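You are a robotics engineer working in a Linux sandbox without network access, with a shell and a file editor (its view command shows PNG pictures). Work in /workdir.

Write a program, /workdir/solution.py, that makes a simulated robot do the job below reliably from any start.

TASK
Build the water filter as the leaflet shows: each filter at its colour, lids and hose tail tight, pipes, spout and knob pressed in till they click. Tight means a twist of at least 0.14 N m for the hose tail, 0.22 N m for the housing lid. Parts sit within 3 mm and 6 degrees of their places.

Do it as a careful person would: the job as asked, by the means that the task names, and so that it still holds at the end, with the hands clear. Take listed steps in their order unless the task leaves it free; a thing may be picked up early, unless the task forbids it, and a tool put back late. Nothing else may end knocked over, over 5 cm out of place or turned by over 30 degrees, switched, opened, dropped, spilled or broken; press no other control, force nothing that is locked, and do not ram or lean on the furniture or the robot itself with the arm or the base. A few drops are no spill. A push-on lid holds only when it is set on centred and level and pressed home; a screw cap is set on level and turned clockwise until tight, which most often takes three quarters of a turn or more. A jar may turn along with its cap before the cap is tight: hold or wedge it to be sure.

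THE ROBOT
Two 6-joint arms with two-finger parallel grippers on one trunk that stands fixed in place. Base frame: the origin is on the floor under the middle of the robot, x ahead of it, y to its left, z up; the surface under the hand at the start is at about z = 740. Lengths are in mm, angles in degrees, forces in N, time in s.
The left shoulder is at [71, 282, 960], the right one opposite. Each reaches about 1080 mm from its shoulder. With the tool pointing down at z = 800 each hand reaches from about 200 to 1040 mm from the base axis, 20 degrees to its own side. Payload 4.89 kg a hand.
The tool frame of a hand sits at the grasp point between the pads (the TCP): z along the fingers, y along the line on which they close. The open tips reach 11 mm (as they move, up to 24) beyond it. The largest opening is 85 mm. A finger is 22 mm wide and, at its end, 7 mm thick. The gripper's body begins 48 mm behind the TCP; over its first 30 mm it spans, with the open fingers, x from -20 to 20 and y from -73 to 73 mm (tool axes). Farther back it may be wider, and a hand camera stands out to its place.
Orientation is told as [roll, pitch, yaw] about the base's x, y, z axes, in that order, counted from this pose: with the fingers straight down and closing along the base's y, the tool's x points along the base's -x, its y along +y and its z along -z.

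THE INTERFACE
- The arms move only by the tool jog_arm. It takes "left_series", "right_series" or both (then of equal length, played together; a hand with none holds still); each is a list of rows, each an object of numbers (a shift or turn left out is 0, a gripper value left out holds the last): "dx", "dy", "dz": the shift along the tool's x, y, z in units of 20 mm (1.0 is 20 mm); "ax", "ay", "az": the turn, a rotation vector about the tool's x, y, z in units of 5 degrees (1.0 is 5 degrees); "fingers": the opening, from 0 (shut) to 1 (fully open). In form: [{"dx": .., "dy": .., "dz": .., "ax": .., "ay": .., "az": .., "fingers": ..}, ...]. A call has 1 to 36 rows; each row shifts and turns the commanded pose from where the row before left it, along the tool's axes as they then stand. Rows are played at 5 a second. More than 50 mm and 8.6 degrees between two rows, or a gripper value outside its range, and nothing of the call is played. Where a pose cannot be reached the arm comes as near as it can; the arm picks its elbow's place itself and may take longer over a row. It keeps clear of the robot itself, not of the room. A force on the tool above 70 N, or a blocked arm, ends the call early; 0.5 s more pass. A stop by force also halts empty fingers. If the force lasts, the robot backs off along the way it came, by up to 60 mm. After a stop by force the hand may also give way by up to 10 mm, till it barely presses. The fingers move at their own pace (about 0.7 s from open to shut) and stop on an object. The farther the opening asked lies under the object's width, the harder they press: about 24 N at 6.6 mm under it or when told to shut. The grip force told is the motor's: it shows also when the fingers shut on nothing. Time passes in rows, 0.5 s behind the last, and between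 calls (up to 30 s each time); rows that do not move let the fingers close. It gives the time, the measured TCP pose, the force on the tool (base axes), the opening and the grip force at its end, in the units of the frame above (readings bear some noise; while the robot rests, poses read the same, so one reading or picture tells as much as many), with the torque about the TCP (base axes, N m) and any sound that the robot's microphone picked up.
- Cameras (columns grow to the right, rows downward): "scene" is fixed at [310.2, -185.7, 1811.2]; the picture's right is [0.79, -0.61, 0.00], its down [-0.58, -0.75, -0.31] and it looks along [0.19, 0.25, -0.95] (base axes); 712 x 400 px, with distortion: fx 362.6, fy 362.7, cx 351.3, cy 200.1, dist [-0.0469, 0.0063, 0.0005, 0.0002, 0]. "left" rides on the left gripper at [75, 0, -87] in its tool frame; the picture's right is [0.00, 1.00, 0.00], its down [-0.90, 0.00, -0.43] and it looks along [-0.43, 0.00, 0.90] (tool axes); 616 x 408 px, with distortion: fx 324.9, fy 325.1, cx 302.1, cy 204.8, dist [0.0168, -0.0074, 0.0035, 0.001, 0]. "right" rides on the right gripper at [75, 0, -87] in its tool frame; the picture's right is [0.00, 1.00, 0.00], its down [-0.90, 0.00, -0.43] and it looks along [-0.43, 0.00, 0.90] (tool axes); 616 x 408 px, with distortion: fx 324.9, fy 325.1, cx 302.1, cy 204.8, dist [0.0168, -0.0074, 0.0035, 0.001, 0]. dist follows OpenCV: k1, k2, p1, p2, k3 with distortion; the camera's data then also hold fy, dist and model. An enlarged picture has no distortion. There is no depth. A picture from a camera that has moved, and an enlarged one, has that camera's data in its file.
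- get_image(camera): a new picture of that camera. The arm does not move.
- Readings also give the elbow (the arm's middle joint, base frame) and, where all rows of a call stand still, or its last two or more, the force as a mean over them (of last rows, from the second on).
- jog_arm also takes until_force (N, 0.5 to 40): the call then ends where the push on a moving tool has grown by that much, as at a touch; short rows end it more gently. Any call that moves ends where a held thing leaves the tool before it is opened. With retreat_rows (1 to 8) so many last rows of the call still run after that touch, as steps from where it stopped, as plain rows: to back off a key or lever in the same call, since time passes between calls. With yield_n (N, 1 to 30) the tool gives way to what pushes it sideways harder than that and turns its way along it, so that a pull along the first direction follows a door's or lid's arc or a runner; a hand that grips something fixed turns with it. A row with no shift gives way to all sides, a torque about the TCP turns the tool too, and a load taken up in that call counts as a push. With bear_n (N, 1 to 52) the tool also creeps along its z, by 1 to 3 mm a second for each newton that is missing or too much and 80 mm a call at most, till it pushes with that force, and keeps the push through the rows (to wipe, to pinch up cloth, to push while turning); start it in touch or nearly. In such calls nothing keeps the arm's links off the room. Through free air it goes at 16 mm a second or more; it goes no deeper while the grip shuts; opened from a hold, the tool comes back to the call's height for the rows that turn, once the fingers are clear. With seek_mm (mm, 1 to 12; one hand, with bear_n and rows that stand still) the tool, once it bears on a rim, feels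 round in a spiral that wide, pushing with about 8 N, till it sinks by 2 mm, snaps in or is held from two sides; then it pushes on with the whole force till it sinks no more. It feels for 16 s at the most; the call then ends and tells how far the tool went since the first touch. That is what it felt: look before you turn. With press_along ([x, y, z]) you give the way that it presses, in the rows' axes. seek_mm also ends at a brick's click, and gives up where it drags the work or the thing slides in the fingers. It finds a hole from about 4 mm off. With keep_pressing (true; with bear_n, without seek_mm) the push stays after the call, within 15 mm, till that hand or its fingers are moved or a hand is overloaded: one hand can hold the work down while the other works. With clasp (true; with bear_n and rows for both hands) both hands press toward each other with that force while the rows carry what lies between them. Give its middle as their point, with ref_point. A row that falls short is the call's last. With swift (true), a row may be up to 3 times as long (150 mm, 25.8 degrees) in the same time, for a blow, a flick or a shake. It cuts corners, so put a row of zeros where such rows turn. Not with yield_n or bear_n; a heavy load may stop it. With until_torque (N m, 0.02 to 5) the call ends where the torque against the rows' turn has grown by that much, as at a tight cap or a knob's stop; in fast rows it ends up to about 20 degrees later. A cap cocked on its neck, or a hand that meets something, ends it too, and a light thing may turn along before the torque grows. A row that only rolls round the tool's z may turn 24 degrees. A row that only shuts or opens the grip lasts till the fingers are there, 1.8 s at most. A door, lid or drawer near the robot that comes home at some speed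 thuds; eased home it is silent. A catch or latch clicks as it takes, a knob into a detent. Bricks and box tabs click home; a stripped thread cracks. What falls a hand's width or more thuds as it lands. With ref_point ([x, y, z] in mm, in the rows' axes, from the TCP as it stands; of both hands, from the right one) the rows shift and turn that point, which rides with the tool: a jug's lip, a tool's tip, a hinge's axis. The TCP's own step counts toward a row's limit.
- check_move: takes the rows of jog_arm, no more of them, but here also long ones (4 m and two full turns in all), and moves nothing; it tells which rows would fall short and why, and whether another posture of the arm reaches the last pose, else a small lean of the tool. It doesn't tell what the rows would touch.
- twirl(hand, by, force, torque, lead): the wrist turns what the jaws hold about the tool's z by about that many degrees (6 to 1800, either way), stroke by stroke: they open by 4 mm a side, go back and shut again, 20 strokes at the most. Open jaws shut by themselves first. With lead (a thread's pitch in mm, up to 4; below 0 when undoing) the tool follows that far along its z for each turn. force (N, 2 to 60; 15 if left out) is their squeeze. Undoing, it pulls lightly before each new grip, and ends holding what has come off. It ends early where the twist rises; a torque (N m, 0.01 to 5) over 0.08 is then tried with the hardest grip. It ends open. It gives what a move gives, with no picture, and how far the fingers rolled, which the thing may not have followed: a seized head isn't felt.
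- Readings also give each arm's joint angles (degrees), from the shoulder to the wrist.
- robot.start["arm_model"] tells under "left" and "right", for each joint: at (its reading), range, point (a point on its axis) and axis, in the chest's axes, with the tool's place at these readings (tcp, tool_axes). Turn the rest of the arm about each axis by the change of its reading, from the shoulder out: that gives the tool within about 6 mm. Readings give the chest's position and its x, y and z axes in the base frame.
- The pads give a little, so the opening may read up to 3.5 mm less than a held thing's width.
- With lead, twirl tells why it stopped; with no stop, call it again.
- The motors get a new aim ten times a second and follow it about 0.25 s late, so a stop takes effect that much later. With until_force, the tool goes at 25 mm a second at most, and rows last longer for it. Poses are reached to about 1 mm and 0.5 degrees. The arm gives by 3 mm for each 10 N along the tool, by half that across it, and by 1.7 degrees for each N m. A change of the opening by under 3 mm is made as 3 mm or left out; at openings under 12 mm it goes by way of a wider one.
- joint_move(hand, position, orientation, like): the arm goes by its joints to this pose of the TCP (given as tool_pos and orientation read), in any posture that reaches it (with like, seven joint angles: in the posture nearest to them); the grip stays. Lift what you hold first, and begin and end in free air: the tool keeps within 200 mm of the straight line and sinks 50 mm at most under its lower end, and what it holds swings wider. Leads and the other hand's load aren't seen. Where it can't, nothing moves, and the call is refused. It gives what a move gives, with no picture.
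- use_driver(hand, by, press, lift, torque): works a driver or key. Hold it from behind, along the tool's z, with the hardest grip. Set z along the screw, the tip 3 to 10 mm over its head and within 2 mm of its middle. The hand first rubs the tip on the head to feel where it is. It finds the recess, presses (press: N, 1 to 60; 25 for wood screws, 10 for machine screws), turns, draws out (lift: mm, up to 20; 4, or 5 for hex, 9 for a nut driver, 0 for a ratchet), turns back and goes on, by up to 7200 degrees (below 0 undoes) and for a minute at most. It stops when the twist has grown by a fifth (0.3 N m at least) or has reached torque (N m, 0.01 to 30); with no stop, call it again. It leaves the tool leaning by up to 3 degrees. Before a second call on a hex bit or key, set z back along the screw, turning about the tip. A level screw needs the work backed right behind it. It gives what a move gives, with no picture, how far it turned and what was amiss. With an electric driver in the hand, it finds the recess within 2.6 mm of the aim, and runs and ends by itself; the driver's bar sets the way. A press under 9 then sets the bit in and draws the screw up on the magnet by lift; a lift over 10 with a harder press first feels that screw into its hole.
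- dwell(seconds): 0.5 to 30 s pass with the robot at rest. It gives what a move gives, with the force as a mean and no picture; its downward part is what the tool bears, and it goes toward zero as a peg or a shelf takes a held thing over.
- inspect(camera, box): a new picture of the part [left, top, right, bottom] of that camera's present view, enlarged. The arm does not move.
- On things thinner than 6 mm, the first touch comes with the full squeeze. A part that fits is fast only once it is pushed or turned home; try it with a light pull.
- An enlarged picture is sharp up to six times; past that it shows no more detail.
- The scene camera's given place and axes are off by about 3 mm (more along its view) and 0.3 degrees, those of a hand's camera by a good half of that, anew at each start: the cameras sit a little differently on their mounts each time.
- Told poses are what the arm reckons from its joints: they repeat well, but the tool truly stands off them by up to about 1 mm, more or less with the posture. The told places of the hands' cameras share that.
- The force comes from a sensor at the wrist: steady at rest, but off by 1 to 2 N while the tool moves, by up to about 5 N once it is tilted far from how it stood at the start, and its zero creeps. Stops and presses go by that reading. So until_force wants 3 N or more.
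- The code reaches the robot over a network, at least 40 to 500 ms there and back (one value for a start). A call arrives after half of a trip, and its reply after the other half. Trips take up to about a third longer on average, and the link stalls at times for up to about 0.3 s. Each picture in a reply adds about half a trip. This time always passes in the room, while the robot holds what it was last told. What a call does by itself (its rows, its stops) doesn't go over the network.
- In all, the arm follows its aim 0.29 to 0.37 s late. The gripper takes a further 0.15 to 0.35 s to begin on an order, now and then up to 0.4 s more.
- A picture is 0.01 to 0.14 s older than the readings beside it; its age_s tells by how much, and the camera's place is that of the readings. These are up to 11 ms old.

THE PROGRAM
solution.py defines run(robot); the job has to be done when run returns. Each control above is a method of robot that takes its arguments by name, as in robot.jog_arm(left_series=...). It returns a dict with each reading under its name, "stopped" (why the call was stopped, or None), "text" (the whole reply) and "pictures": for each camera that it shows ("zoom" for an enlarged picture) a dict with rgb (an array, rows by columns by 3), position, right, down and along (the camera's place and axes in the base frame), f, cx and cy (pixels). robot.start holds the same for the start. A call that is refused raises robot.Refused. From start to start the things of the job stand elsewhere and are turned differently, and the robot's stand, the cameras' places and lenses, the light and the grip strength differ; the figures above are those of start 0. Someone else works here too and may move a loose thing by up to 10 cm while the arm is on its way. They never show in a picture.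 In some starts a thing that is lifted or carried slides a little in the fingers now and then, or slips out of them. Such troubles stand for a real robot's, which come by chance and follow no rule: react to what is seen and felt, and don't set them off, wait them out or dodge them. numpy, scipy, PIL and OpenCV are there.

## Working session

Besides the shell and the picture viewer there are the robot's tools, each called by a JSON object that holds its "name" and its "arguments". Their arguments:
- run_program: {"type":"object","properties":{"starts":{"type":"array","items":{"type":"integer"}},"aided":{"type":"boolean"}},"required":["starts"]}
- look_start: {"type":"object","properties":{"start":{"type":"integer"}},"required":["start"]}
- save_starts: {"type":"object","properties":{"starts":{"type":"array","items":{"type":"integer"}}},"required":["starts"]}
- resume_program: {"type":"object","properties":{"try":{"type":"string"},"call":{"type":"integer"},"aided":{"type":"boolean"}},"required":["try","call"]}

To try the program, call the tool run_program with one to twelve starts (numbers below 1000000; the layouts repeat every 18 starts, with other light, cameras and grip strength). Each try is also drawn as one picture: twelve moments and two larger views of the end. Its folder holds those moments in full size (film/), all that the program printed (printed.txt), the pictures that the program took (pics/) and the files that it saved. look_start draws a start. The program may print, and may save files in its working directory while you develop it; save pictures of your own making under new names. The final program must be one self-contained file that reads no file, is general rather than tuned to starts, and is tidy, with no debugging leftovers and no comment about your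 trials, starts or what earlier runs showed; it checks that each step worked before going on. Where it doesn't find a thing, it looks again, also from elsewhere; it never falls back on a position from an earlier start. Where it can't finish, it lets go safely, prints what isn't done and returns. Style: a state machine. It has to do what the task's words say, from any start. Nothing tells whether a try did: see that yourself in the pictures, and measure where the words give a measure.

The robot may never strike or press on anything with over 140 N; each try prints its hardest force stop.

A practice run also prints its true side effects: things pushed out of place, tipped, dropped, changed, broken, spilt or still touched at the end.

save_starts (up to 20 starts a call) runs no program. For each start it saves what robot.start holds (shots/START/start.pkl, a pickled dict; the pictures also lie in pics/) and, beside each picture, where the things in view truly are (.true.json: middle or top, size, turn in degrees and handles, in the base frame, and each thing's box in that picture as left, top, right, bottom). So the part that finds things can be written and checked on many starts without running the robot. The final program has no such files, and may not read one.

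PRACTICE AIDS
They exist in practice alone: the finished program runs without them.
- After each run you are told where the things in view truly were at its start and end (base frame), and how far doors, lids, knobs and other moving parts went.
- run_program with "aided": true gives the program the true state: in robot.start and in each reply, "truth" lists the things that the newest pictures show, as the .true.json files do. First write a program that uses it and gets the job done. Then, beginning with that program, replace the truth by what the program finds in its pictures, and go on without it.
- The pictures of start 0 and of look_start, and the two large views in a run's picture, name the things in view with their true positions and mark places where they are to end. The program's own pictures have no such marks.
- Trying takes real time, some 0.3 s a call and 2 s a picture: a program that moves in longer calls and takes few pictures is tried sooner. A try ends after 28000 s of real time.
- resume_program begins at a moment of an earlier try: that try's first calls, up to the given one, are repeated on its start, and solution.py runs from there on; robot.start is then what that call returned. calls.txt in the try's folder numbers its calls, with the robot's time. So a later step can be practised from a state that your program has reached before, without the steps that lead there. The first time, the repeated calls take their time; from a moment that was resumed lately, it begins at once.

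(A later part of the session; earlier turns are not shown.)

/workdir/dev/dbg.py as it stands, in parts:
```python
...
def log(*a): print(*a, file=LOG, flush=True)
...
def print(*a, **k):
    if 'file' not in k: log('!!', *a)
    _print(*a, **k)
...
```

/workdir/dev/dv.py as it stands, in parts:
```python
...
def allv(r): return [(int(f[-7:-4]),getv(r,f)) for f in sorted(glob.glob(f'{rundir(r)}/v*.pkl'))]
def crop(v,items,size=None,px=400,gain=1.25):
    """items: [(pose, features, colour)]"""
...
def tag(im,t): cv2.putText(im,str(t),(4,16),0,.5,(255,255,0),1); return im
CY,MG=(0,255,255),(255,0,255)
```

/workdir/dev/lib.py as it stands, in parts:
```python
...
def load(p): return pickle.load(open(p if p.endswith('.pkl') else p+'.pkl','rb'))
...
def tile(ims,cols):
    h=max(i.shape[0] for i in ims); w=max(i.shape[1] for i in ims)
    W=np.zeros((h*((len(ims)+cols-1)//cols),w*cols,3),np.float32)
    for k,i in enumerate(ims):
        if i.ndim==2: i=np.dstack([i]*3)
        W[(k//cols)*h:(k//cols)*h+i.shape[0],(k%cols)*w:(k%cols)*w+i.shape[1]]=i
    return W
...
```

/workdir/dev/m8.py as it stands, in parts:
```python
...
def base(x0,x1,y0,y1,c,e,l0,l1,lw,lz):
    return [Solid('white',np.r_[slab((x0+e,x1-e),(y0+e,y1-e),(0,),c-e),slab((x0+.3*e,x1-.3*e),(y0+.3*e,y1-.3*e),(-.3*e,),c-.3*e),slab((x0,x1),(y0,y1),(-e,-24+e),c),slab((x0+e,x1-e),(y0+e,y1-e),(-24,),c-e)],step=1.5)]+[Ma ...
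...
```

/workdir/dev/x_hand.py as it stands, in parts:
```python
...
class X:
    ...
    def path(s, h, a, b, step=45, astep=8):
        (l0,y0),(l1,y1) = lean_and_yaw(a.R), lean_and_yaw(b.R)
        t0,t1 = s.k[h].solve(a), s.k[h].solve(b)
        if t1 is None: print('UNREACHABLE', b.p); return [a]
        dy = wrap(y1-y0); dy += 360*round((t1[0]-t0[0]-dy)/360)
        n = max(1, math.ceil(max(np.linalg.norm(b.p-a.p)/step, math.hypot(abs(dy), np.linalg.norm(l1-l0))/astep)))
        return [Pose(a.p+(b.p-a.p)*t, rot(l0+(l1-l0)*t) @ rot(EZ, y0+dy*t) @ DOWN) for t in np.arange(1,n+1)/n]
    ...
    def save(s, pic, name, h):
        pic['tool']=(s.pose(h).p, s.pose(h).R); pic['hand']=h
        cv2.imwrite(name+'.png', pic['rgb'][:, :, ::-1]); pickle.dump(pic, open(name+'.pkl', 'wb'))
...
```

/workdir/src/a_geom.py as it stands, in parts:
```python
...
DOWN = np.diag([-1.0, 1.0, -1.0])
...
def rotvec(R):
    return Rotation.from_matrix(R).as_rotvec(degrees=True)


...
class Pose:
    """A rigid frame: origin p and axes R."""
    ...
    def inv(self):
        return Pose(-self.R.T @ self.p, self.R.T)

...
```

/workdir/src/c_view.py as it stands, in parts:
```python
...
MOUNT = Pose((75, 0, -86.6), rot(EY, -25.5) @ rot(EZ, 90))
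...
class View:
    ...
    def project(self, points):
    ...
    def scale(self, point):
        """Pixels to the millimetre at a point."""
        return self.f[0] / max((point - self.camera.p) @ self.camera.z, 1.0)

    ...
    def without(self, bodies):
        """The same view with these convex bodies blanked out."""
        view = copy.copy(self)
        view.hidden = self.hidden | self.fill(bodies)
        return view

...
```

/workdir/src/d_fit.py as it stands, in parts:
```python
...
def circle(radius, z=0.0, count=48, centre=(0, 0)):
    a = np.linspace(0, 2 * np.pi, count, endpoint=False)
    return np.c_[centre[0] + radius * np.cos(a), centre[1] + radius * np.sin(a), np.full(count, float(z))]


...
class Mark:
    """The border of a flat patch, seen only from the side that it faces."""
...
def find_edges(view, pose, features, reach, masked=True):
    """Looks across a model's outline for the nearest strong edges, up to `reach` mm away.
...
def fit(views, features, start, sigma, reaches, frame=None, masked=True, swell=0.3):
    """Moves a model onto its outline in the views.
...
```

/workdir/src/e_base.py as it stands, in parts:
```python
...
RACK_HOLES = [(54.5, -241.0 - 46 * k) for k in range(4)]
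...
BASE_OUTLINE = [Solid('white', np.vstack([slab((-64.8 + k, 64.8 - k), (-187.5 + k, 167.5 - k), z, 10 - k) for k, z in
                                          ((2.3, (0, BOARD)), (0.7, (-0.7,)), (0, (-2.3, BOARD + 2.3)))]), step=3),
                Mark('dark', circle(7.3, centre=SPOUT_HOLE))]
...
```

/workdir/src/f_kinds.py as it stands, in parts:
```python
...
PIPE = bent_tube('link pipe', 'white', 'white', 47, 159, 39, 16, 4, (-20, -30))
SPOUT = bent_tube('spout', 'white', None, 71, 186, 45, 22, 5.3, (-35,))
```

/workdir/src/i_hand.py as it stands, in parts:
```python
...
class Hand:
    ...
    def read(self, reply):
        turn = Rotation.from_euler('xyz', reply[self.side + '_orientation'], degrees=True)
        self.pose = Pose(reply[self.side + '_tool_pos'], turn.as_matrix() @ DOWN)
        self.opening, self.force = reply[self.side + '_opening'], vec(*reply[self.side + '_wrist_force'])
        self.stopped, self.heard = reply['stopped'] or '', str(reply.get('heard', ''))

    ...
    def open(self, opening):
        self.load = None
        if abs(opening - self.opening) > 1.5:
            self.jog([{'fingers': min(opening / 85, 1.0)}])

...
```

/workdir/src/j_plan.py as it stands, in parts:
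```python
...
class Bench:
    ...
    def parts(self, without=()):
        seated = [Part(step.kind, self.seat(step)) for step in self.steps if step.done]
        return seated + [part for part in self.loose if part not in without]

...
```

View /workdir/dev/v.png

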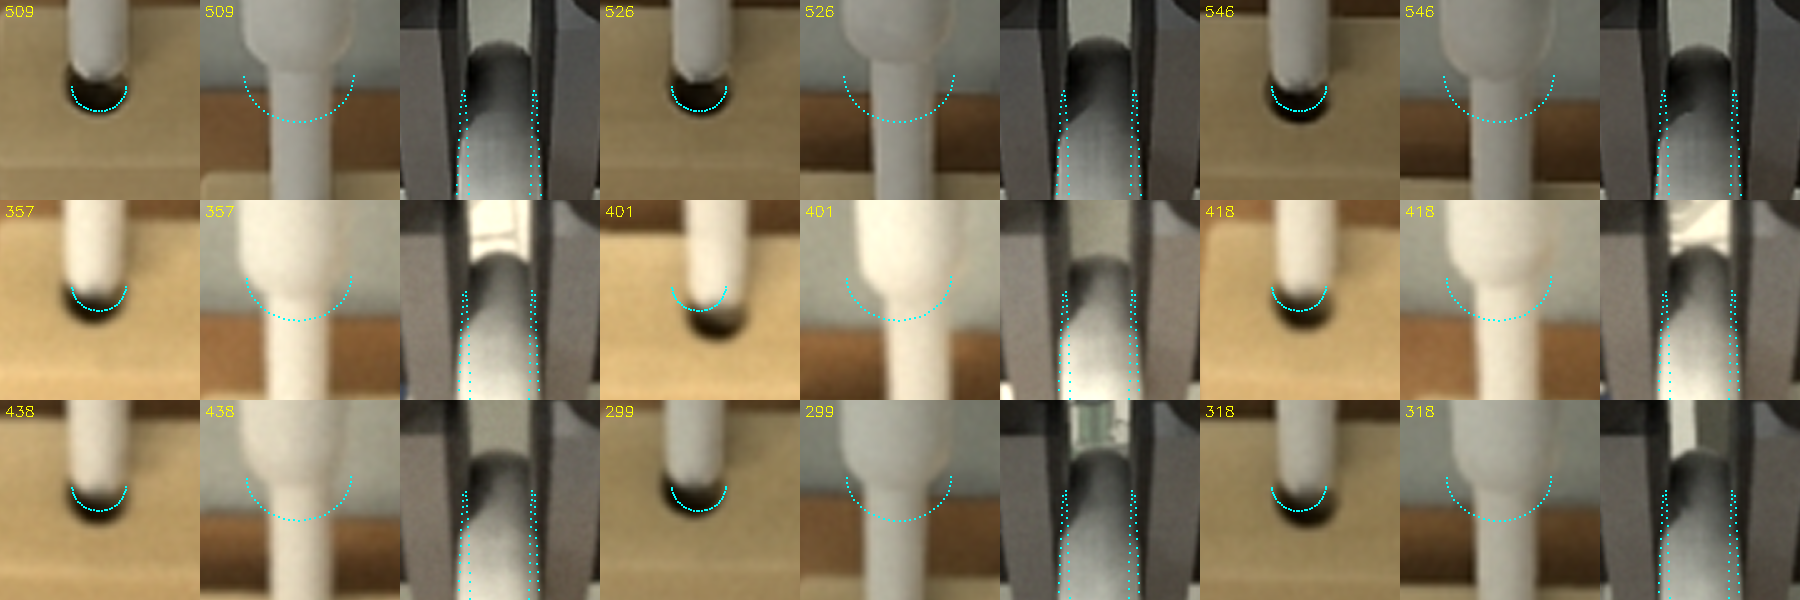

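```bash
cd /workdir; cat > dev/p3.py <<'E'
exec(open('/workdir/dev/dv.py').read())
for r in ['015_start223','015_start201']:
    vs=allv(r)
    for n,v in (vs[3],vs[6],vs[-1]):
        for t in v.truth:
            if 'pipe' in t['name'] or 'spout' in t['name'] or 'rack' in t['name']: print(n,{k:x for k,x in t.items() if k!='box'})
    print(v.job.bench.base.p)
E
python3 dev/p3.py; ls runs/01[0-3]*/ | head -60
```

```text
11 {'name': 'link pipe', 'centre': [661.0, -221.0, 835.0], 'size': [8.0, 57.0, 163.0], 'yaw': -90.0, 'tilt': 1, 'foot_top_z': [753.0, 917.0]}
11 {'name': 'link pipe', 'centre': [661.0, -267.0, 835.0], 'size': [8.0, 57.0, 163.0], 'yaw': -90.0, 'tilt': 1, 'foot_top_z': [753.0, 917.0]}
18 {'name': 'link pipe', 'centre': [661.0, -221.0, 835.0], 'size': [8.0, 57.0, 163.0], 'yaw': -90.0, 'tilt': 1, 'foot_top_z': [753.0, 917.0]}
18 {'name': 'link pipe', 'centre': [661.0, -267.0, 835.0], 'size': [8.0, 57.0, 163.0], 'yaw': -90.0, 'tilt': 1, 'foot_top_z': [753.0, 917.0]}
367 {'name': 'link pipe', 'centre': [605.0, 173.0, 775.0], 'size': [8.0, 57.0, 163.0], 'yaw': 153.0, 'tilt': 104, 'foot_top_z': [746.0, 804.0]}
367 {'name': 'link pipe', 'centre': [626.0, 85.0, 778.0], 'size': [8.0, 57.0, 163.0], 'yaw': 84.0, 'tilt': 90, 'foot_top_z': [774.0, 782.0]}
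[630.03383914  19.81979959 774.2833126 ]
11 {'name': 'link pipe', 'centre': [611.0, -321.0, 835.0], 'size': [8.0, 57.0, 163.0], 'yaw': -90.0, 'tilt': 1, 'foot_top_z': [753.0, 917.0]}
11 {'name': 'link pipe', 'centre': [611.0, -367.0, 835.0], 'size': [8.0, 57.0, 163.0], 'yaw': -90.0, 'tilt': 1, 'foot_top_z': [753.0, 917.0]}
18 {'name': 'link pipe', 'centre': [611.0, -321.0, 835.0], 'size': [8.0, 57.0, 163.0], 'yaw': -90.0, 'tilt': 1, 'foot_top_z': [753.0, 917.0]}
18 {'name': 'link pipe', 'centre': [611.0, -367.0, 835.0], 'size': [8.0, 57.0, 163.0], 'yaw': -90.0, 'tilt': 1, 'foot_top_z': [753.0, 917.0]}
574 {'name': 'link pipe', 'centre': [591.0, 4.0, 855.0], 'size': [8.0, 57.0, 163.0], 'yaw': -90.0, 'tilt': 2, 'foot_top_z': [772.0, 937.0]}
574 {'name': 'link pipe', 'centre': [590.0, -82.0, 855.0], 'size': [8.0, 57.0, 163.0], 'yaw': -90.0, 'tilt': 1, 'foot_top_z': [773.0, 937.0]}
[579.98090165 -80.43498002 774.24768518]
runs/010_start0/:
a2.pkl
a2.png
calls.txt
film
film.png
l0.pkl
l0.png
l1.pkl
l1.png
l2.pkl
l2.png
l3.pkl
l3.png
p0.pkl
p0.png
p1.pkl
p1.png
p2.pkl
p2.png
pics
printed.txt
s0.pkl
s0.png
s1.pkl
s1.png
s2.pkl
s2.png
s3.pkl
s3.png
s4.pkl
s4.png
s5.pkl
s5.png
s6.pkl
s6.png
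solution.py

runs/010_start18/:
a2.pkl
a2.png
calls.txt
film
film.png
l0.pkl
l0.png
l1.pkl
l1.png
l2.pkl
l2.png
l3.pkl
l3.png
p0.pkl
p0.png
p1.pkl
p1.png
p2.pkl
p2.png
pics
printed.txt
```

```bash
cd /workdir; python3 - <<'E'
import cv2,numpy as np
ims=[cv2.imread(f'/workdir/runs/010_start0/{n}.png') for n in ('p0','p1','p2')]
print([i.shape for i in ims])
cv2.imwrite('dev/v.png',np.hstack([cv2.resize(i,(616,408)) for i in ims]))
E
cat dev/x_ops.py | head -30; ls -la runs/010_start0/pics | head -40
```

```text
[(408, 616, 3), (408, 616, 3), (411, 616, 3)]
total 6076
drwxr-xr-x 2 agent agent   4096 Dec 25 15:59 .
drwxr-xr-x 4 agent agent   4096 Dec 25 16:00 ..
-rw-r--r-- 1 agent agent    271 Jan  1  1970 000_left.json
-rw-r--r-- 1 agent agent 287082 Jan  1  1970 000_left.png
-rw-r--r-- 1 agent agent    272 Jan  1  1970 000_right.json
-rw-r--r-- 1 agent agent 376008 Jan  1  1970 000_right.png
-rw-r--r-- 1 agent agent    274 Jan  1  1970 000_scene.json
-rw-r--r-- 1 agent agent 451437 Jan  1  1970 000_scene.png
-rw-r--r-- 1 agent agent    194 Jan  1  1970 046_zoom.json
-rw-r--r-- 1 agent agent 277201 Jan  1  1970 046_zoom.png
-rw-r--r-- 1 agent agent    193 Jan  1  1970 049_zoom.json
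-rw-r--r-- 1 agent agent 278697 Jan  1  1970 049_zoom.png
-rw-r--r-- 1 agent agent    191 Jan  1  1970 051_zoom.json
-rw-r--r-- 1 agent agent 275883 Jan  1  1970 051_zoom.png
-rw-r--r-- 1 agent agent    194 Jan  1  1970 055_zoom.json
-rw-r--r-- 1 agent agent 300050 Jan  1  1970 055_zoom.png
-rw-r--r-- 1 agent agent    192 Jan  1  1970 059_zoom.json
-rw-r--r-- 1 agent agent 296383 Jan  1  1970 059_zoom.png
-rw-r--r-- 1 agent agent    193 Jan  1  1970 061_zoom.json
-rw-r--r-- 1 agent agent 292265 Jan  1  1970 061_zoom.png
-rw-r--r-- 1 agent agent    194 Jan  1  1970 066_zoom.json
-rw-r--r-- 1 agent agent 290530 Jan  1  1970 066_zoom.png
-rw-r--r-- 1 agent agent    195 Jan  1  1970 093_zoom.json
-rw-r--r-- 1 agent agent 378722 Jan  1  1970 093_zoom.png
-rw-r--r-- 1 agent agent    192 Jan  1  1970 096_zoom.json
-rw-r--r-- 1 agent agent 371075 Jan  1  1970 096_zoom.png
-rw-r--r-- 1 agent agent    196 Jan  1  1970 099_zoom.json
-rw-r--r-- 1 agent agent 370240 Jan  1  1970 099_zoom.png
-rw-r--r-- 1 agent agent    195 Jan  1  1970 102_zoom.json
-rw-r--r-- 1 agent agent 373120 Jan  1  1970 102_zoom.png
-rw-r--r-- 1 agent agent    196 Jan  1  1970 108_zoom.json
-rw-r--r-- 1 agent agent 367400 Jan  1  1970 108_zoom.png
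-rw-r--r-- 1 agent agent    270 Jan  1  1970 119_right.json
-rw-r--r-- 1 agent agent 374651 Jan  1  1970 119_right.png
-rw-r--r-- 1 agent agent    272 Jan  1  1970 122_right.json
-rw-r--r-- 1 agent agent 374905 Jan  1  1970 122_right.png
-rw-r--r-- 1 agent agent    192 Jan  1  1970 123_zoom.json
-rw-r--r-- 1 agent agent 364165 Jan  1  1970 123_zoom.png
```

View /workdir/dev/v.png

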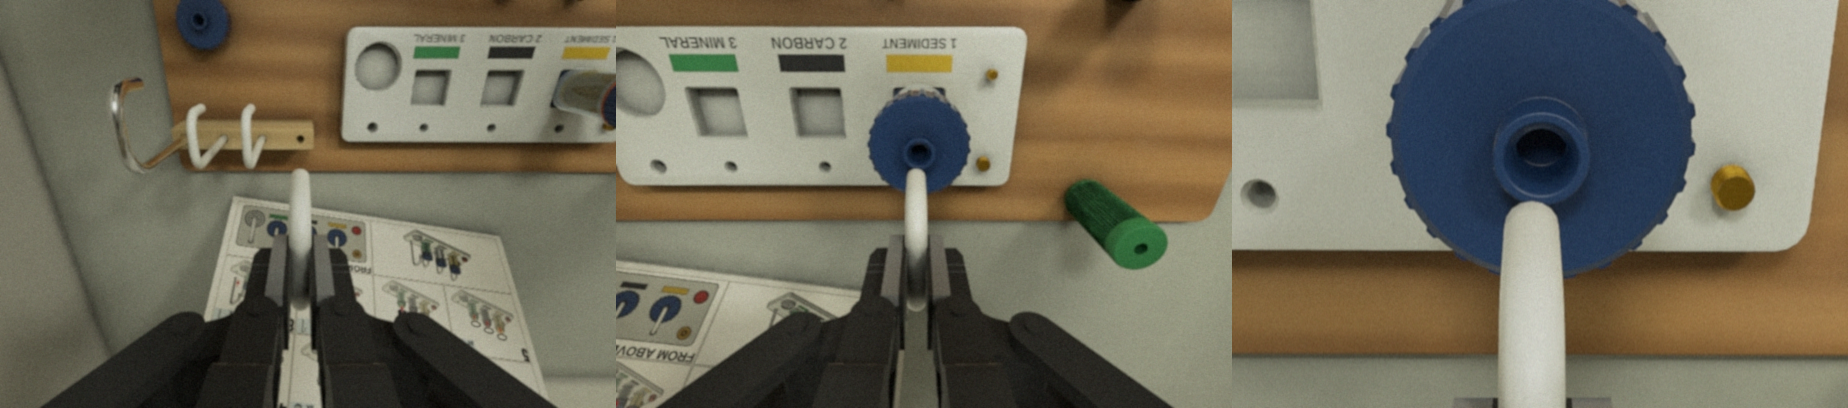

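```bash
cd /workdir; cat > dev/p2.py <<'E'
exec(open('/workdir/dev/dv.py').read())
import re
def logpose(r,n):
    for l in open(r+'/log.txt'):
        if l.startswith(f'  {n} t'):
            a,b=[eval(x) for x in re.findall(r'\[[^\]]*\]',l)[:2]]
            return Pose(a,Rotation.from_euler('xyz',b,degrees=True).as_matrix()@DOWN)
ims=[]
for r in sorted(glob.glob(f'/workdir/runs/{sys.argv[1]}*')):
    for n,v in allv(os.path.basename(r)):
        m=v.job.move
        if v.state=='carry' and m.part.kind.name==sys.argv[2]: load_=logpose(r,n-2).inv()*m.part.pose; first=True
        if v.state in('carry','aim') and m.part.kind.name==sys.argv[2]:
            k=m.part.kind; p=v.tool*load_
            if v.state=='aim' and not first: continue
            first=v.state=='carry'
            out=[]
            for e in k.outline[1:3]:
                pts,px,nm,c=find_edges(v,p,[e],4)
                if not len(pts): continue
                d=((px-v.project(p(pts)))*nm).sum(1)/v.scale(p(pts.mean(0))); mid=abs(pts[:,1])<2.
                out+=[float(np.median(d[mid]).round(2)),float(np.median(c[mid]).round(2))]
                if k is SPOUT: ims.append(tag(crop(v,[(p,[e],CY)],size=70,px=250,gain=1.1),n))
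            d=m.grasp*load_
            print(r[-8:],n,v.state,out,d.p.round(1),rotvec(d.R).round(1),'rack',(v.job.bench.base.inv()*m.part.pose).p.round(1))
if ims: save(tile(ims[:24],6))
E
python3 dev/p2.py 015 "link pipe"; python3 dev/p2.py 015 spout;  python3 - <<'E'
exec(open('/workdir/dev/dv.py').read())
for n,v in allv('015_start223')[-8:]:
    print([ {k:x for k,x in t.items() if k!='box'} for t in v.truth if 'spout' in t['name'] or 'tap' in t['name']], v.job.bench.base.p.round(1))
print({t['name'] for n,v in allv('015_start223') for t in v.truth})
E
```

```text
start201 509 carry [-3.84, 1.19, 0.55, 0.03] [ 1.1 -0.4  0.3] [-0.1 -0.3  0.1] rack [  54.7 -240.4  -21. ]
start201 511 aim [-1.28, 0.18, 0.16, 0.11] [ 1.1 -0.4  0.3] [-0.1 -0.3  0.1] rack [  54.7 -240.4  -21. ]
start201 526 carry [-4.22, 1.43, 0.71, 0.05] [ 0.  -0.6  0.7] [-0.1  0.  -0.3] rack [  53.8 -287.3  -21.2]
start201 528 aim [0.08, 0.29, -0.7, 0.13] [ 0.  -0.6  0.7] [-0.1  0.  -0.3] rack [  53.8 -287.3  -21.2]
start201 546 carry [-4.42, 1.43, 0.52, 0.06] [-1.4  0.1  0. ] [-0.1  0.2 -0. ] rack [  54.1 -332.9  -21.4]
start201 548 aim [-3.7, 0.18, -0.68, 0.1] [-1.4  0.1  0. ] [-0.1  0.2 -0. ] rack [  54.1 -332.9  -21.4]
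start218 357 carry [-2.21, 1.37, 0.05, 0.04] [0.1 1.7 0.4] [ 0.2 -0.1 -0.3] rack [  54.2 -240.   -21.6]
start218 401 carry [-0.73, 1.04, 1.68, 0.05] [-1.9 -1.5 -0. ] [-0.3  0.3  0.2] rack [  54.6 -286.7  -21. ]
start218 403 aim [-2.24, 0.04, -2.26, 0.5] [-1.9 -1.5 -0. ] [-0.3  0.3  0.2] rack [  54.6 -286.7  -21. ]
start218 418 carry [-2.58, 0.96, 0.05, 0.05] [ 0.  -0.6  0.2] [-0.  -0.  -0.4] rack [  53.6 -241.2  -21.1]
start218 420 aim [0.1, 0.13, -2.27, 0.48] [ 0.  -0.6  0.2] [-0.  -0.  -0.4] rack [  53.6 -241.2  -21.1]
start218 438 carry [-1.48, 1.25, 1.13, 0.08] [ 0.1  0.9 -0.2] [0.4 0.1 0.1] rack [  54.1 -332.4  -21.3]
start218 440 aim [-3.06, 0.14, 1.34, 0.67] [ 0.1  0.9 -0.2] [0.4 0.1 0.1] rack [  54.1 -332.4  -21.3]
start223 299 carry [-1.84, 1.28, 0.28, 0.05] [0.8 1.8 0.5] [ 0.4 -0.2  0.1] rack [  54.8 -239.5  -20.5]
start223 301 aim [0.31, 0.14, -1.88, 0.37] [0.8 1.8 0.5] [ 0.4 -0.2  0.1] rack [  54.8 -239.5  -20.5]
start223 318 carry [-1.1, 0.97, 1.56, 0.06] [-0.2 -0.7  0.3] [-0.3  0.1 -0.3] rack [  53.8 -287.1  -20.7]
start223 320 aim [0.3, 0.21, -1.84, 0.41] [-0.2 -0.7  0.3] [-0.3  0.1 -0.3] rack [  53.8 -287.1  -20.7]
start223 338 carry [-2.93, 1.11, 1.72, 0.07] [-1.2 -0.7 -0.2] [ 0.   0.5 -0.3] rack [  54.9 -331.7  -20.8]
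start223 340 aim [-0.66, 0.18, -2.24, 0.38] [-1.2 -0.7 -0.2] [ 0.   0.5 -0.3] rack [  54.9 -331.7  -20.8]
start201 562 carry [0.8, 1.4, 0.48, 0.05] [-0.  -0.8 -1. ] [-0.2  0.1 -0.2] rack [  53.6 -379.3  -21.5]
start201 564 aim [-1.22, 0.28, -1.2, 0.05] [-0.  -0.8 -1. ] [-0.2  0.1 -0.2] rack [  53.6 -379.3  -21.5]
start218 454 carry [3.78, 1.05, -0.48, 0.09] [ 0.8 -0.3  0.3] [-0.2 -0.1  0.1] rack [  54.3 -378.1  -21.3]
start218 456 aim [-0.55, 0.13, -0.43, 0.29] [ 0.8 -0.3  0.3] [-0.2 -0.1  0.1] rack [  54.3 -378.1  -21.3]
start223 355 carry [4.15, 1.28, -0.39, 0.11] [-0.4  0.1  0.4] [0.1 0.  0.1] rack [  55.1 -378.   -20.8]
start223 357 aim [1.26, 0.24, -0.52, 0.24] [-0.4  0.1  0.4] [0.1 0.  0.1] rack [  55.1 -378.   -20.8]
[] [630.1  19.5 774.2]
[] [630.1  19.7 774.2]
[] [630.1  19.7 774.2]
[] [630.1  19.7 774.2]
[] [630.1  19.7 774.2]
[] [630.3  19.9 774.3]
[] [629.9  19.7 774.3]
[] [630.   19.8 774.3]
{'drip cup', 'filter housing', 'link pipe', 'mineral filter', 'sediment filter', 'hose tail', 'housing lid', 'housing seal', 'carbon filter', 'flow knob'}
```

View /workdir/dev/v.png

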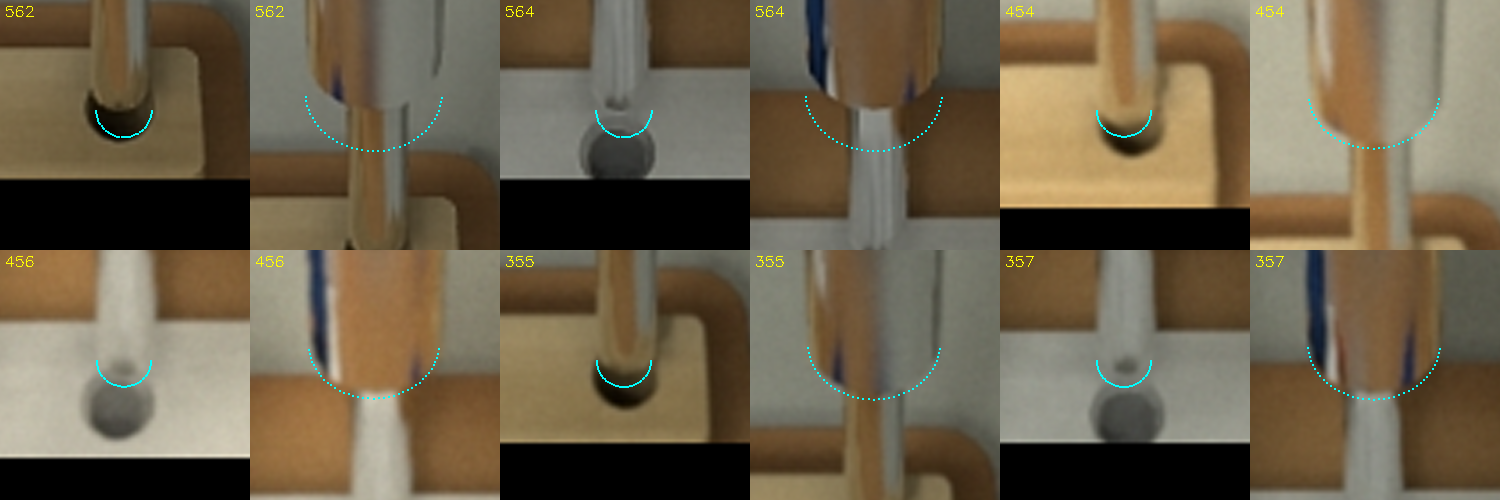

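```bash
cd /workdir; cat > dev/p4.py <<'E'
exec(open('/workdir/dev/dv.py').read())
for r in sorted(glob.glob(f'/workdir/runs/{sys.argv[1]}*')):
    vs=allv(os.path.basename(r))
    for h in vs[-1][1].job.hands:
        d=MOUNT.inv()*h.mount; print(r[-8:],h.side,(h.mount.p-MOUNT.p).round(2),rotvec(h.mount.R@MOUNT.R.T).round(2))
    for n,v in vs:
        m=v.job.move
        if v.state=='carry' and m.part.kind in (PIPE,SPOUT):
            B=v.job.bench.base; y=(B.inv()*m.part.pose).p[1]; hy=min(RACK_HOLES,key=lambda h:abs(h[1]-y))
            e=Mark('dark',circle(4.8 if m.part.kind is PIPE else 6.1,22,centre=hy),step=.5)
            pts,px,nm,c=find_edges(v,B,[e],3); d=((px-v.project(B(pts)))*nm).sum(1)/v.scale(B(pts.mean(0)))
            near=pts[:,0]<hy[0]-3.5
            b,s=fit([v.without([bd for p in v.job.bench.parts() for bd in p.bodies])],BASE_OUTLINE,B,(2,2,.3,0,0,.5),(4,2.5,1.5,1))
            print('  ',n,np.median(d[near]).round(2),np.median(c[near]).round(2),'base',B.p.round(1),(b.p-B.p).round(1),round(s,2))
E
python3 dev/p4.py 015; grep -h -o '{"name": "[a-z ]*spout[^}]*}' shots/*/pics/*.true.json | head -3; cat shots/0/pics/000_scene.true.json | python3 -c "
import json,sys
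d=json.load(sys.stdin)
print(type(d))
for t in (d if isinstance(d,list) else d.get('things',[])): print(t['name'],end='; ')"
```

```text
start201 left [-1.81 -2.51  4.78] [-0.09 -0.01  0.12]
start201 right [-0.64 -0.37  0.58] [-0.08 -0.04  0.06]
   509 -3.58 1.17 base [580.5 -81.1 773.7] [0.1 0.7 0. ] 1.0
   526 -3.0 1.4 base [579.9 -80.3 773.9] [ 0.6 -0.3 -0. ] 0.98
   546 -3.34 1.52 base [579.8 -80.4 774.2] [ 0.4 -0.4 -0. ] 0.97
   562 -3.88 0.76 base [579.7 -80.7 774.2] [0.7 0.2 0. ] 1.0
start218 left [ 2.67  0.47 -4.75] [ 0.01 -0.04 -0.09]
start218 right [ 2.42 -0.43 -3.93] [-0.08 -0.02  0.09]
   357 -1.32 1.11 base [830.7  19.  774.1] [ 0.2  0.4 -0. ] 0.95
   401 -2.66 1.12 base [830.4  20.  773. ] [ 0.9 -0.2  0. ] 0.94
   418 -0.79 1.09 base [831.4  20.  773.1] [-0.8 -0.2  0. ] 0.94
   438 -1.65 1.21 base [831.   19.5 773.3] [ 0.1  0.3 -0. ] 1.0
   454 -2.12 1.05 base [831.   18.8 773.4] [0.3 0.6 0. ] 1.0
start223 left [ 1.46  1.4  -1.81] [-0.   -0.03 -0.01]
start223 right [ 0.89 -0.01 -3.87] [ 0.01 -0.03  0.02]
   299 -2.9 1.18 base [629.6  19.4 774. ] [0.2 0.5 0. ] 0.97
   318 -1.54 1.26 base [630.7  20.7 774.1] [-1.1 -0.   0. ] 0.99
   338 -2.96 1.18 base [630.1  19.5 774.2] [-0.5  0.8  0. ] 1.0
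   355 -3.43 1.02 base [630.1  19.7 774.2] [-0.   0.4  0. ] 1.0
<class 'dict'>
drip cup; filter housing; sediment filter; housing seal; filter housing; carbon filter; housing seal; filter housing; mineral filter; housing seal; hose tail; flow knob; housing lid; link pipe; housing lid; link pipe; 
```

```bash
cd /workdir; python3 dev/sum.py 015 | grep -v -E "link|spou|seal" | sed -e 's/G[0-9.]*([^)]*) //g' | cut -c1-150; grep -h -A12 "SCREW" runs/015_start223/log.txt | cut -c1-420 | head -30
```

```text
== 015_start201
[20] drip r0 S1.37 B0.99 R-1.2 C0.23(0.1,0.1,0.8,t0.4)
[35] knob r0 S1.43 B1.0 P0.9 <'snap', 'stopped in row 9 (rig> R-0.5 C1.00(-0.1,0.2,-0.7,t0.2)
[51] hose r0 S1.28 B0.98 S3.2 C0.96(0.1,-0.1,-1.8,t0.8)
[69] hous r0 S1.19 B0.99 R-0.4 C0.41(-0.0,0.1,-0.4,t0.3)
[85] hous l0 S1.21 B0.99 R2.4 C0.29(0.1,-0.0,0.8,t0.4)
[101] hous l-55~ S0.86 !! Trouble: the housing is not between the fingers.
[129] hous r45~ S1.02 R1.2
[145] hous r0 S1.05 B0.99 SEEK R-0.9 C0.44(0.1,0.0,1.0,t0.5)
[160] sedi r0 S1.34 B1.0 R8.7 C0.74(-0.1,0.2,-0.2,t0.5)
[175] carb r0 S1.39 B0.98 R7.5 C0.80(0.2,-0.5,-0.7,t0.5)
[189] mine r0 S1.39 B0.97 R5.7 C0.74(0.0,0.1,-0.8,t0.3)
[249] lid r0 S1.22 B0.99 S7.2 C0.84(0.4,-0.0,0.7,t0.3)
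[267] lid r0 S1.24 B1.0 S7.5 C0.90(-0.2,0.2,-0.1,t0.5)
[284] lid r0 S1.20 B1.0 S7.5 C0.88(-0.0,0.2,0.4,t0.6)
== 015_start218
[18] drip r0 S1.35 B0.95 R0.8 C0.31(-0.0,0.0,-2.1,t0.2)
[33] knob l0 S1.44 B1.0 P0.7 <'snap'> R-3.7 C1.00(0.0,0.2,-0.1,t0.7) !! Trouble: no hose tail is in sight and in reach.
[70] hose r-90~ S1.36 R-0.5
[84] hose l-45~ S1.12 R1.8
[99] mine l0~ S1.42 R1.4
[113] hose l0 S1.34 B1.0 S3.3 C0.88(0.0,-0.0,-2.1,t0.5)
[132] hous l0 S1.26 B0.98 R0.4 C0.37(0.1,0.0,0.9,t0.6)
[147] hous l0 S1.26 B0.95 R0.5 C0.38(0.1,-0.1,1.5,t0.8)
[161] hous l-10 S1.12 B1.0 R0.3 C0.29(0.0,-0.0,-0.4,t0.5)
[175] sedi l0 S1.31 B0.99 R7.2 C0.87(-0.1,-0.2,-0.1,t0.6)
[190] carb l0 S1.40 B0.99 R7.7 C0.84(0.3,0.2,-0.6,t0.5)
[204] mine l-10 S1.42 B0.98 R8.1 C0.72(-0.1,-0.1,-1.2,t0.5)
[266] lid r0~ S1.22 R1.3
[280] lid l0 S1.25 B1.0 S10.3 C0.84(0.3,-0.4,0.1,t0.8)
[299] lid r-10~ S1.13 R1.2
[313] lid l0 S1.24 B1.0 S6.8 C0.91(0.2,-0.2,-0.6,t0.9)
[331] lid r0 S1.26 B0.99 S8.8 C0.88(0.1,0.3,-0.0,t0.8)
== 015_start223
[20] drip r0 S1.38 B0.86 R-0.2 C0.23(0.0,-0.1,0.7,t0.5)
[35] knob r0 S1.40 B0.96 P1.0 <'snap', 'stopped in row 9 (rig> R-0.2 C1.00(-0.1,0.1,0.6,t0.5)
[51] hose r-45~ S0.04 !! The hose tail is not where it was; looking again.
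[71] hose r-55~ S1.29 R2.2
[85] hose r0 S1.27 B0.9 S2.1 C0.96(-0.1,0.1,-2.2,t0.7)
[102] hous l0 S1.23 B0.95 B1.0 R-0.8 C0.42(0.2,0.1,1.5,t1.3)
[120] hous l0 S0.79 B1.0 R-1.3 C0.37(-0.0,-0.1,-0.3,t0.6)
[134] hous l0 S1.21 B0.99 R-0.6 C0.31(-0.0,-0.1,-0.0,t0.4)
[148] sedi l0 S1.34 B0.99 R7.1 C0.81(0.2,0.4,-0.1,t1.2)
[163] carb l0 S1.42 B1.0 R7.8 C0.90(0.2,0.1,-1.1,t0.2)
[177] mine l0 S1.42 B0.99 R7.2 C0.76(-0.0,-0.1,-1.8,t0.3)
[237] lid l0 S1.20 B1.0 S13.3 C0.88(-0.1,-0.1,0.3,t0.8)
[255] lid r0 S1.27 B0.93 S7.4 C0.94(-0.2,0.3,-0.1,t0.6)
[274] lid r0 S1.21 B0.9 S7.9 C0.88(0.1,0.3,1.3,t0.6)
[96] SCREW gap 2.1 off [0.9, 0.8]
  97 t173.3 r 3 {'bear_n': 8} [673.5, 162.9, 806.9] [0.3, -1.1, 45.2] F [1.2, 2.9, 7.5] M [-0.17, 0.05, -0.03] op 25.7 36.6  
  98 t176.4 r 12 {'bear_n': 8, 'until_torque': 0.2} [672.9, 160.6, 806.3] [0.7, 0.5, -74.4] F [-1.6, -4.0, 6.5] M [-0.27, 0.08, 0.03] op 25.7 36.6  
  99 t216.2 r twirl {'by': 480, 'force': 25, 'torque': 0.2, 'lead': 2} [672.1, 162.2, 804.9] [1.3, -0.8, -14.3] F [0.6, 0.6, 0.0] M [-0.07, 0.09, 0.0] op 38.3   {'fingers rolled': 480.0, 'strokes': 4}
  100 t264.8 r twirl {'by': 480, 'force': 25, 'torque': 0.2, 'lead': 2} [672.5, 162.4, 803.3] [0.5, -2.3, 47.3] F [0.0, 0.1, 0.1] M [-0.01, -0.01, 0.0] op 38.3  the twist at the wrist rose to the torque asked for {'fingers rolled': 460.0, 'strokes': 6}
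[100] RELEASE 
  101 t266.6 r 5  [670.8, 160.5, 873.6] [0.5, -2.3, 47.3] F [-0.2, 1.3, -0.9] M [-0.16, -0.02, -0.01] op 38.3 0.2  
[101] CHECK 
  102 get_image right
    check 0.96 [-0.1, 0.1, -2.2] 0.7 err [0.5, 0.8, -1.0] tilt 0.7/0 | goal err [0.5, 0.5, 1.1] tilt 0.0/0
[102] PLAN 
[102] APPROACH housing left spin 0 lean 0 cost 2.0 drop 0.0 seat from [638.7, 370.1, 802.9] to [630.7, 105.3, 760.6]
  103 t273.6 r 19  [329.2, -399.7, 1100.1] [0.1, -0.3, 0.1] F [-0.1, 0.9, -0.1] M [-0.11, -0.01, -0.02] op 38.3 0.1  
--
[249] SCREW gap 13.3 off [0.3, 0.9]
  250 t528.0 l 3 {'bear_n': 8} [630.1, 105.7, 886.2] [-0.3, 1.3, -14.5] F [-0.2, 0.9, 5.1] M [-0.19, 0.04, -0.01] op 56.8 36.6  
  251 t531.1 l 12 {'bear_n': 8, 'until_torque': 0.3} [631.7, 105.7, 885.2] [-0.9, -0.4, -134.4] F [2.3, 2.2, 7.5] M [0.07, -0.33, 0.02] op 56.8 37.2  
  252 t571.2 l twirl {'by': 480, 'force': 25, 'torque': 0.3, 'lead': 3} [633.2, 104.8, 884.0] [-2.0, 0.9, -74.3] F [0.3, 0.3, 0.3] M [-0.05, 0.06, 0.0] op 71.3 0.1  {'fingers rolled': 480.0, 'strokes': 4}
  253 t597.1 l twirl {'by': 480, 'force': 25, 'torque': 0.3, 'lead': 3} [633.7, 104.6, 884.0] [-0.6, 1.6, -32.7] F [0.4, 0.6, 0.5] M [-0.11, 0.06, -0.01] op 71.3  the twist at the wrist rose to the torque asked for {'fingers rolled': 114.0, 'strokes': 4}
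[253] RELEASE 
  254 t598.8 l 5  [635.6, 103.9, 953.8] [-0.6, 1.6, -32.7] F [0.4, 0.4, 0.2] M [-0.07, 0.07, -0.01] op 71.3   
[254] CHECK 
  255 get_image left
    check 0.88 [-0.1, -0.1, 0.3] 0.8 err [-0.7, 0.6, 0.2] tilt 0.8/0 | goal err [-0.4, 0.7, -0.1] tilt 0.0/0
[255] PLAN 
[255] APPROACH lid right spin 345 lean 0 cost 3.2 drop 0.0 seat from [465.6, -388.2, 768.3] to [629.8, 20.7, 853.2]
  256 t603.0 l 13  [328.9, 448.9, 1100.4] [0.2, 0.0, 0.3] F [0.6, 0.4, 0.3] M [-0.05, 0.09, 0.0] op 71.3 0.2  
--
[268] SCREW gap 7.4 off [-0.0, -0.4]
  269 t626.2 r 3 {'bear_n': 8} [630.6, 19.9, 886.6] [-0.2, 0.3, 30.0] F [-0.9, 1.6, 8.2] M [-0.41, 0.09, -0.01] op 57.1 36.2  
```

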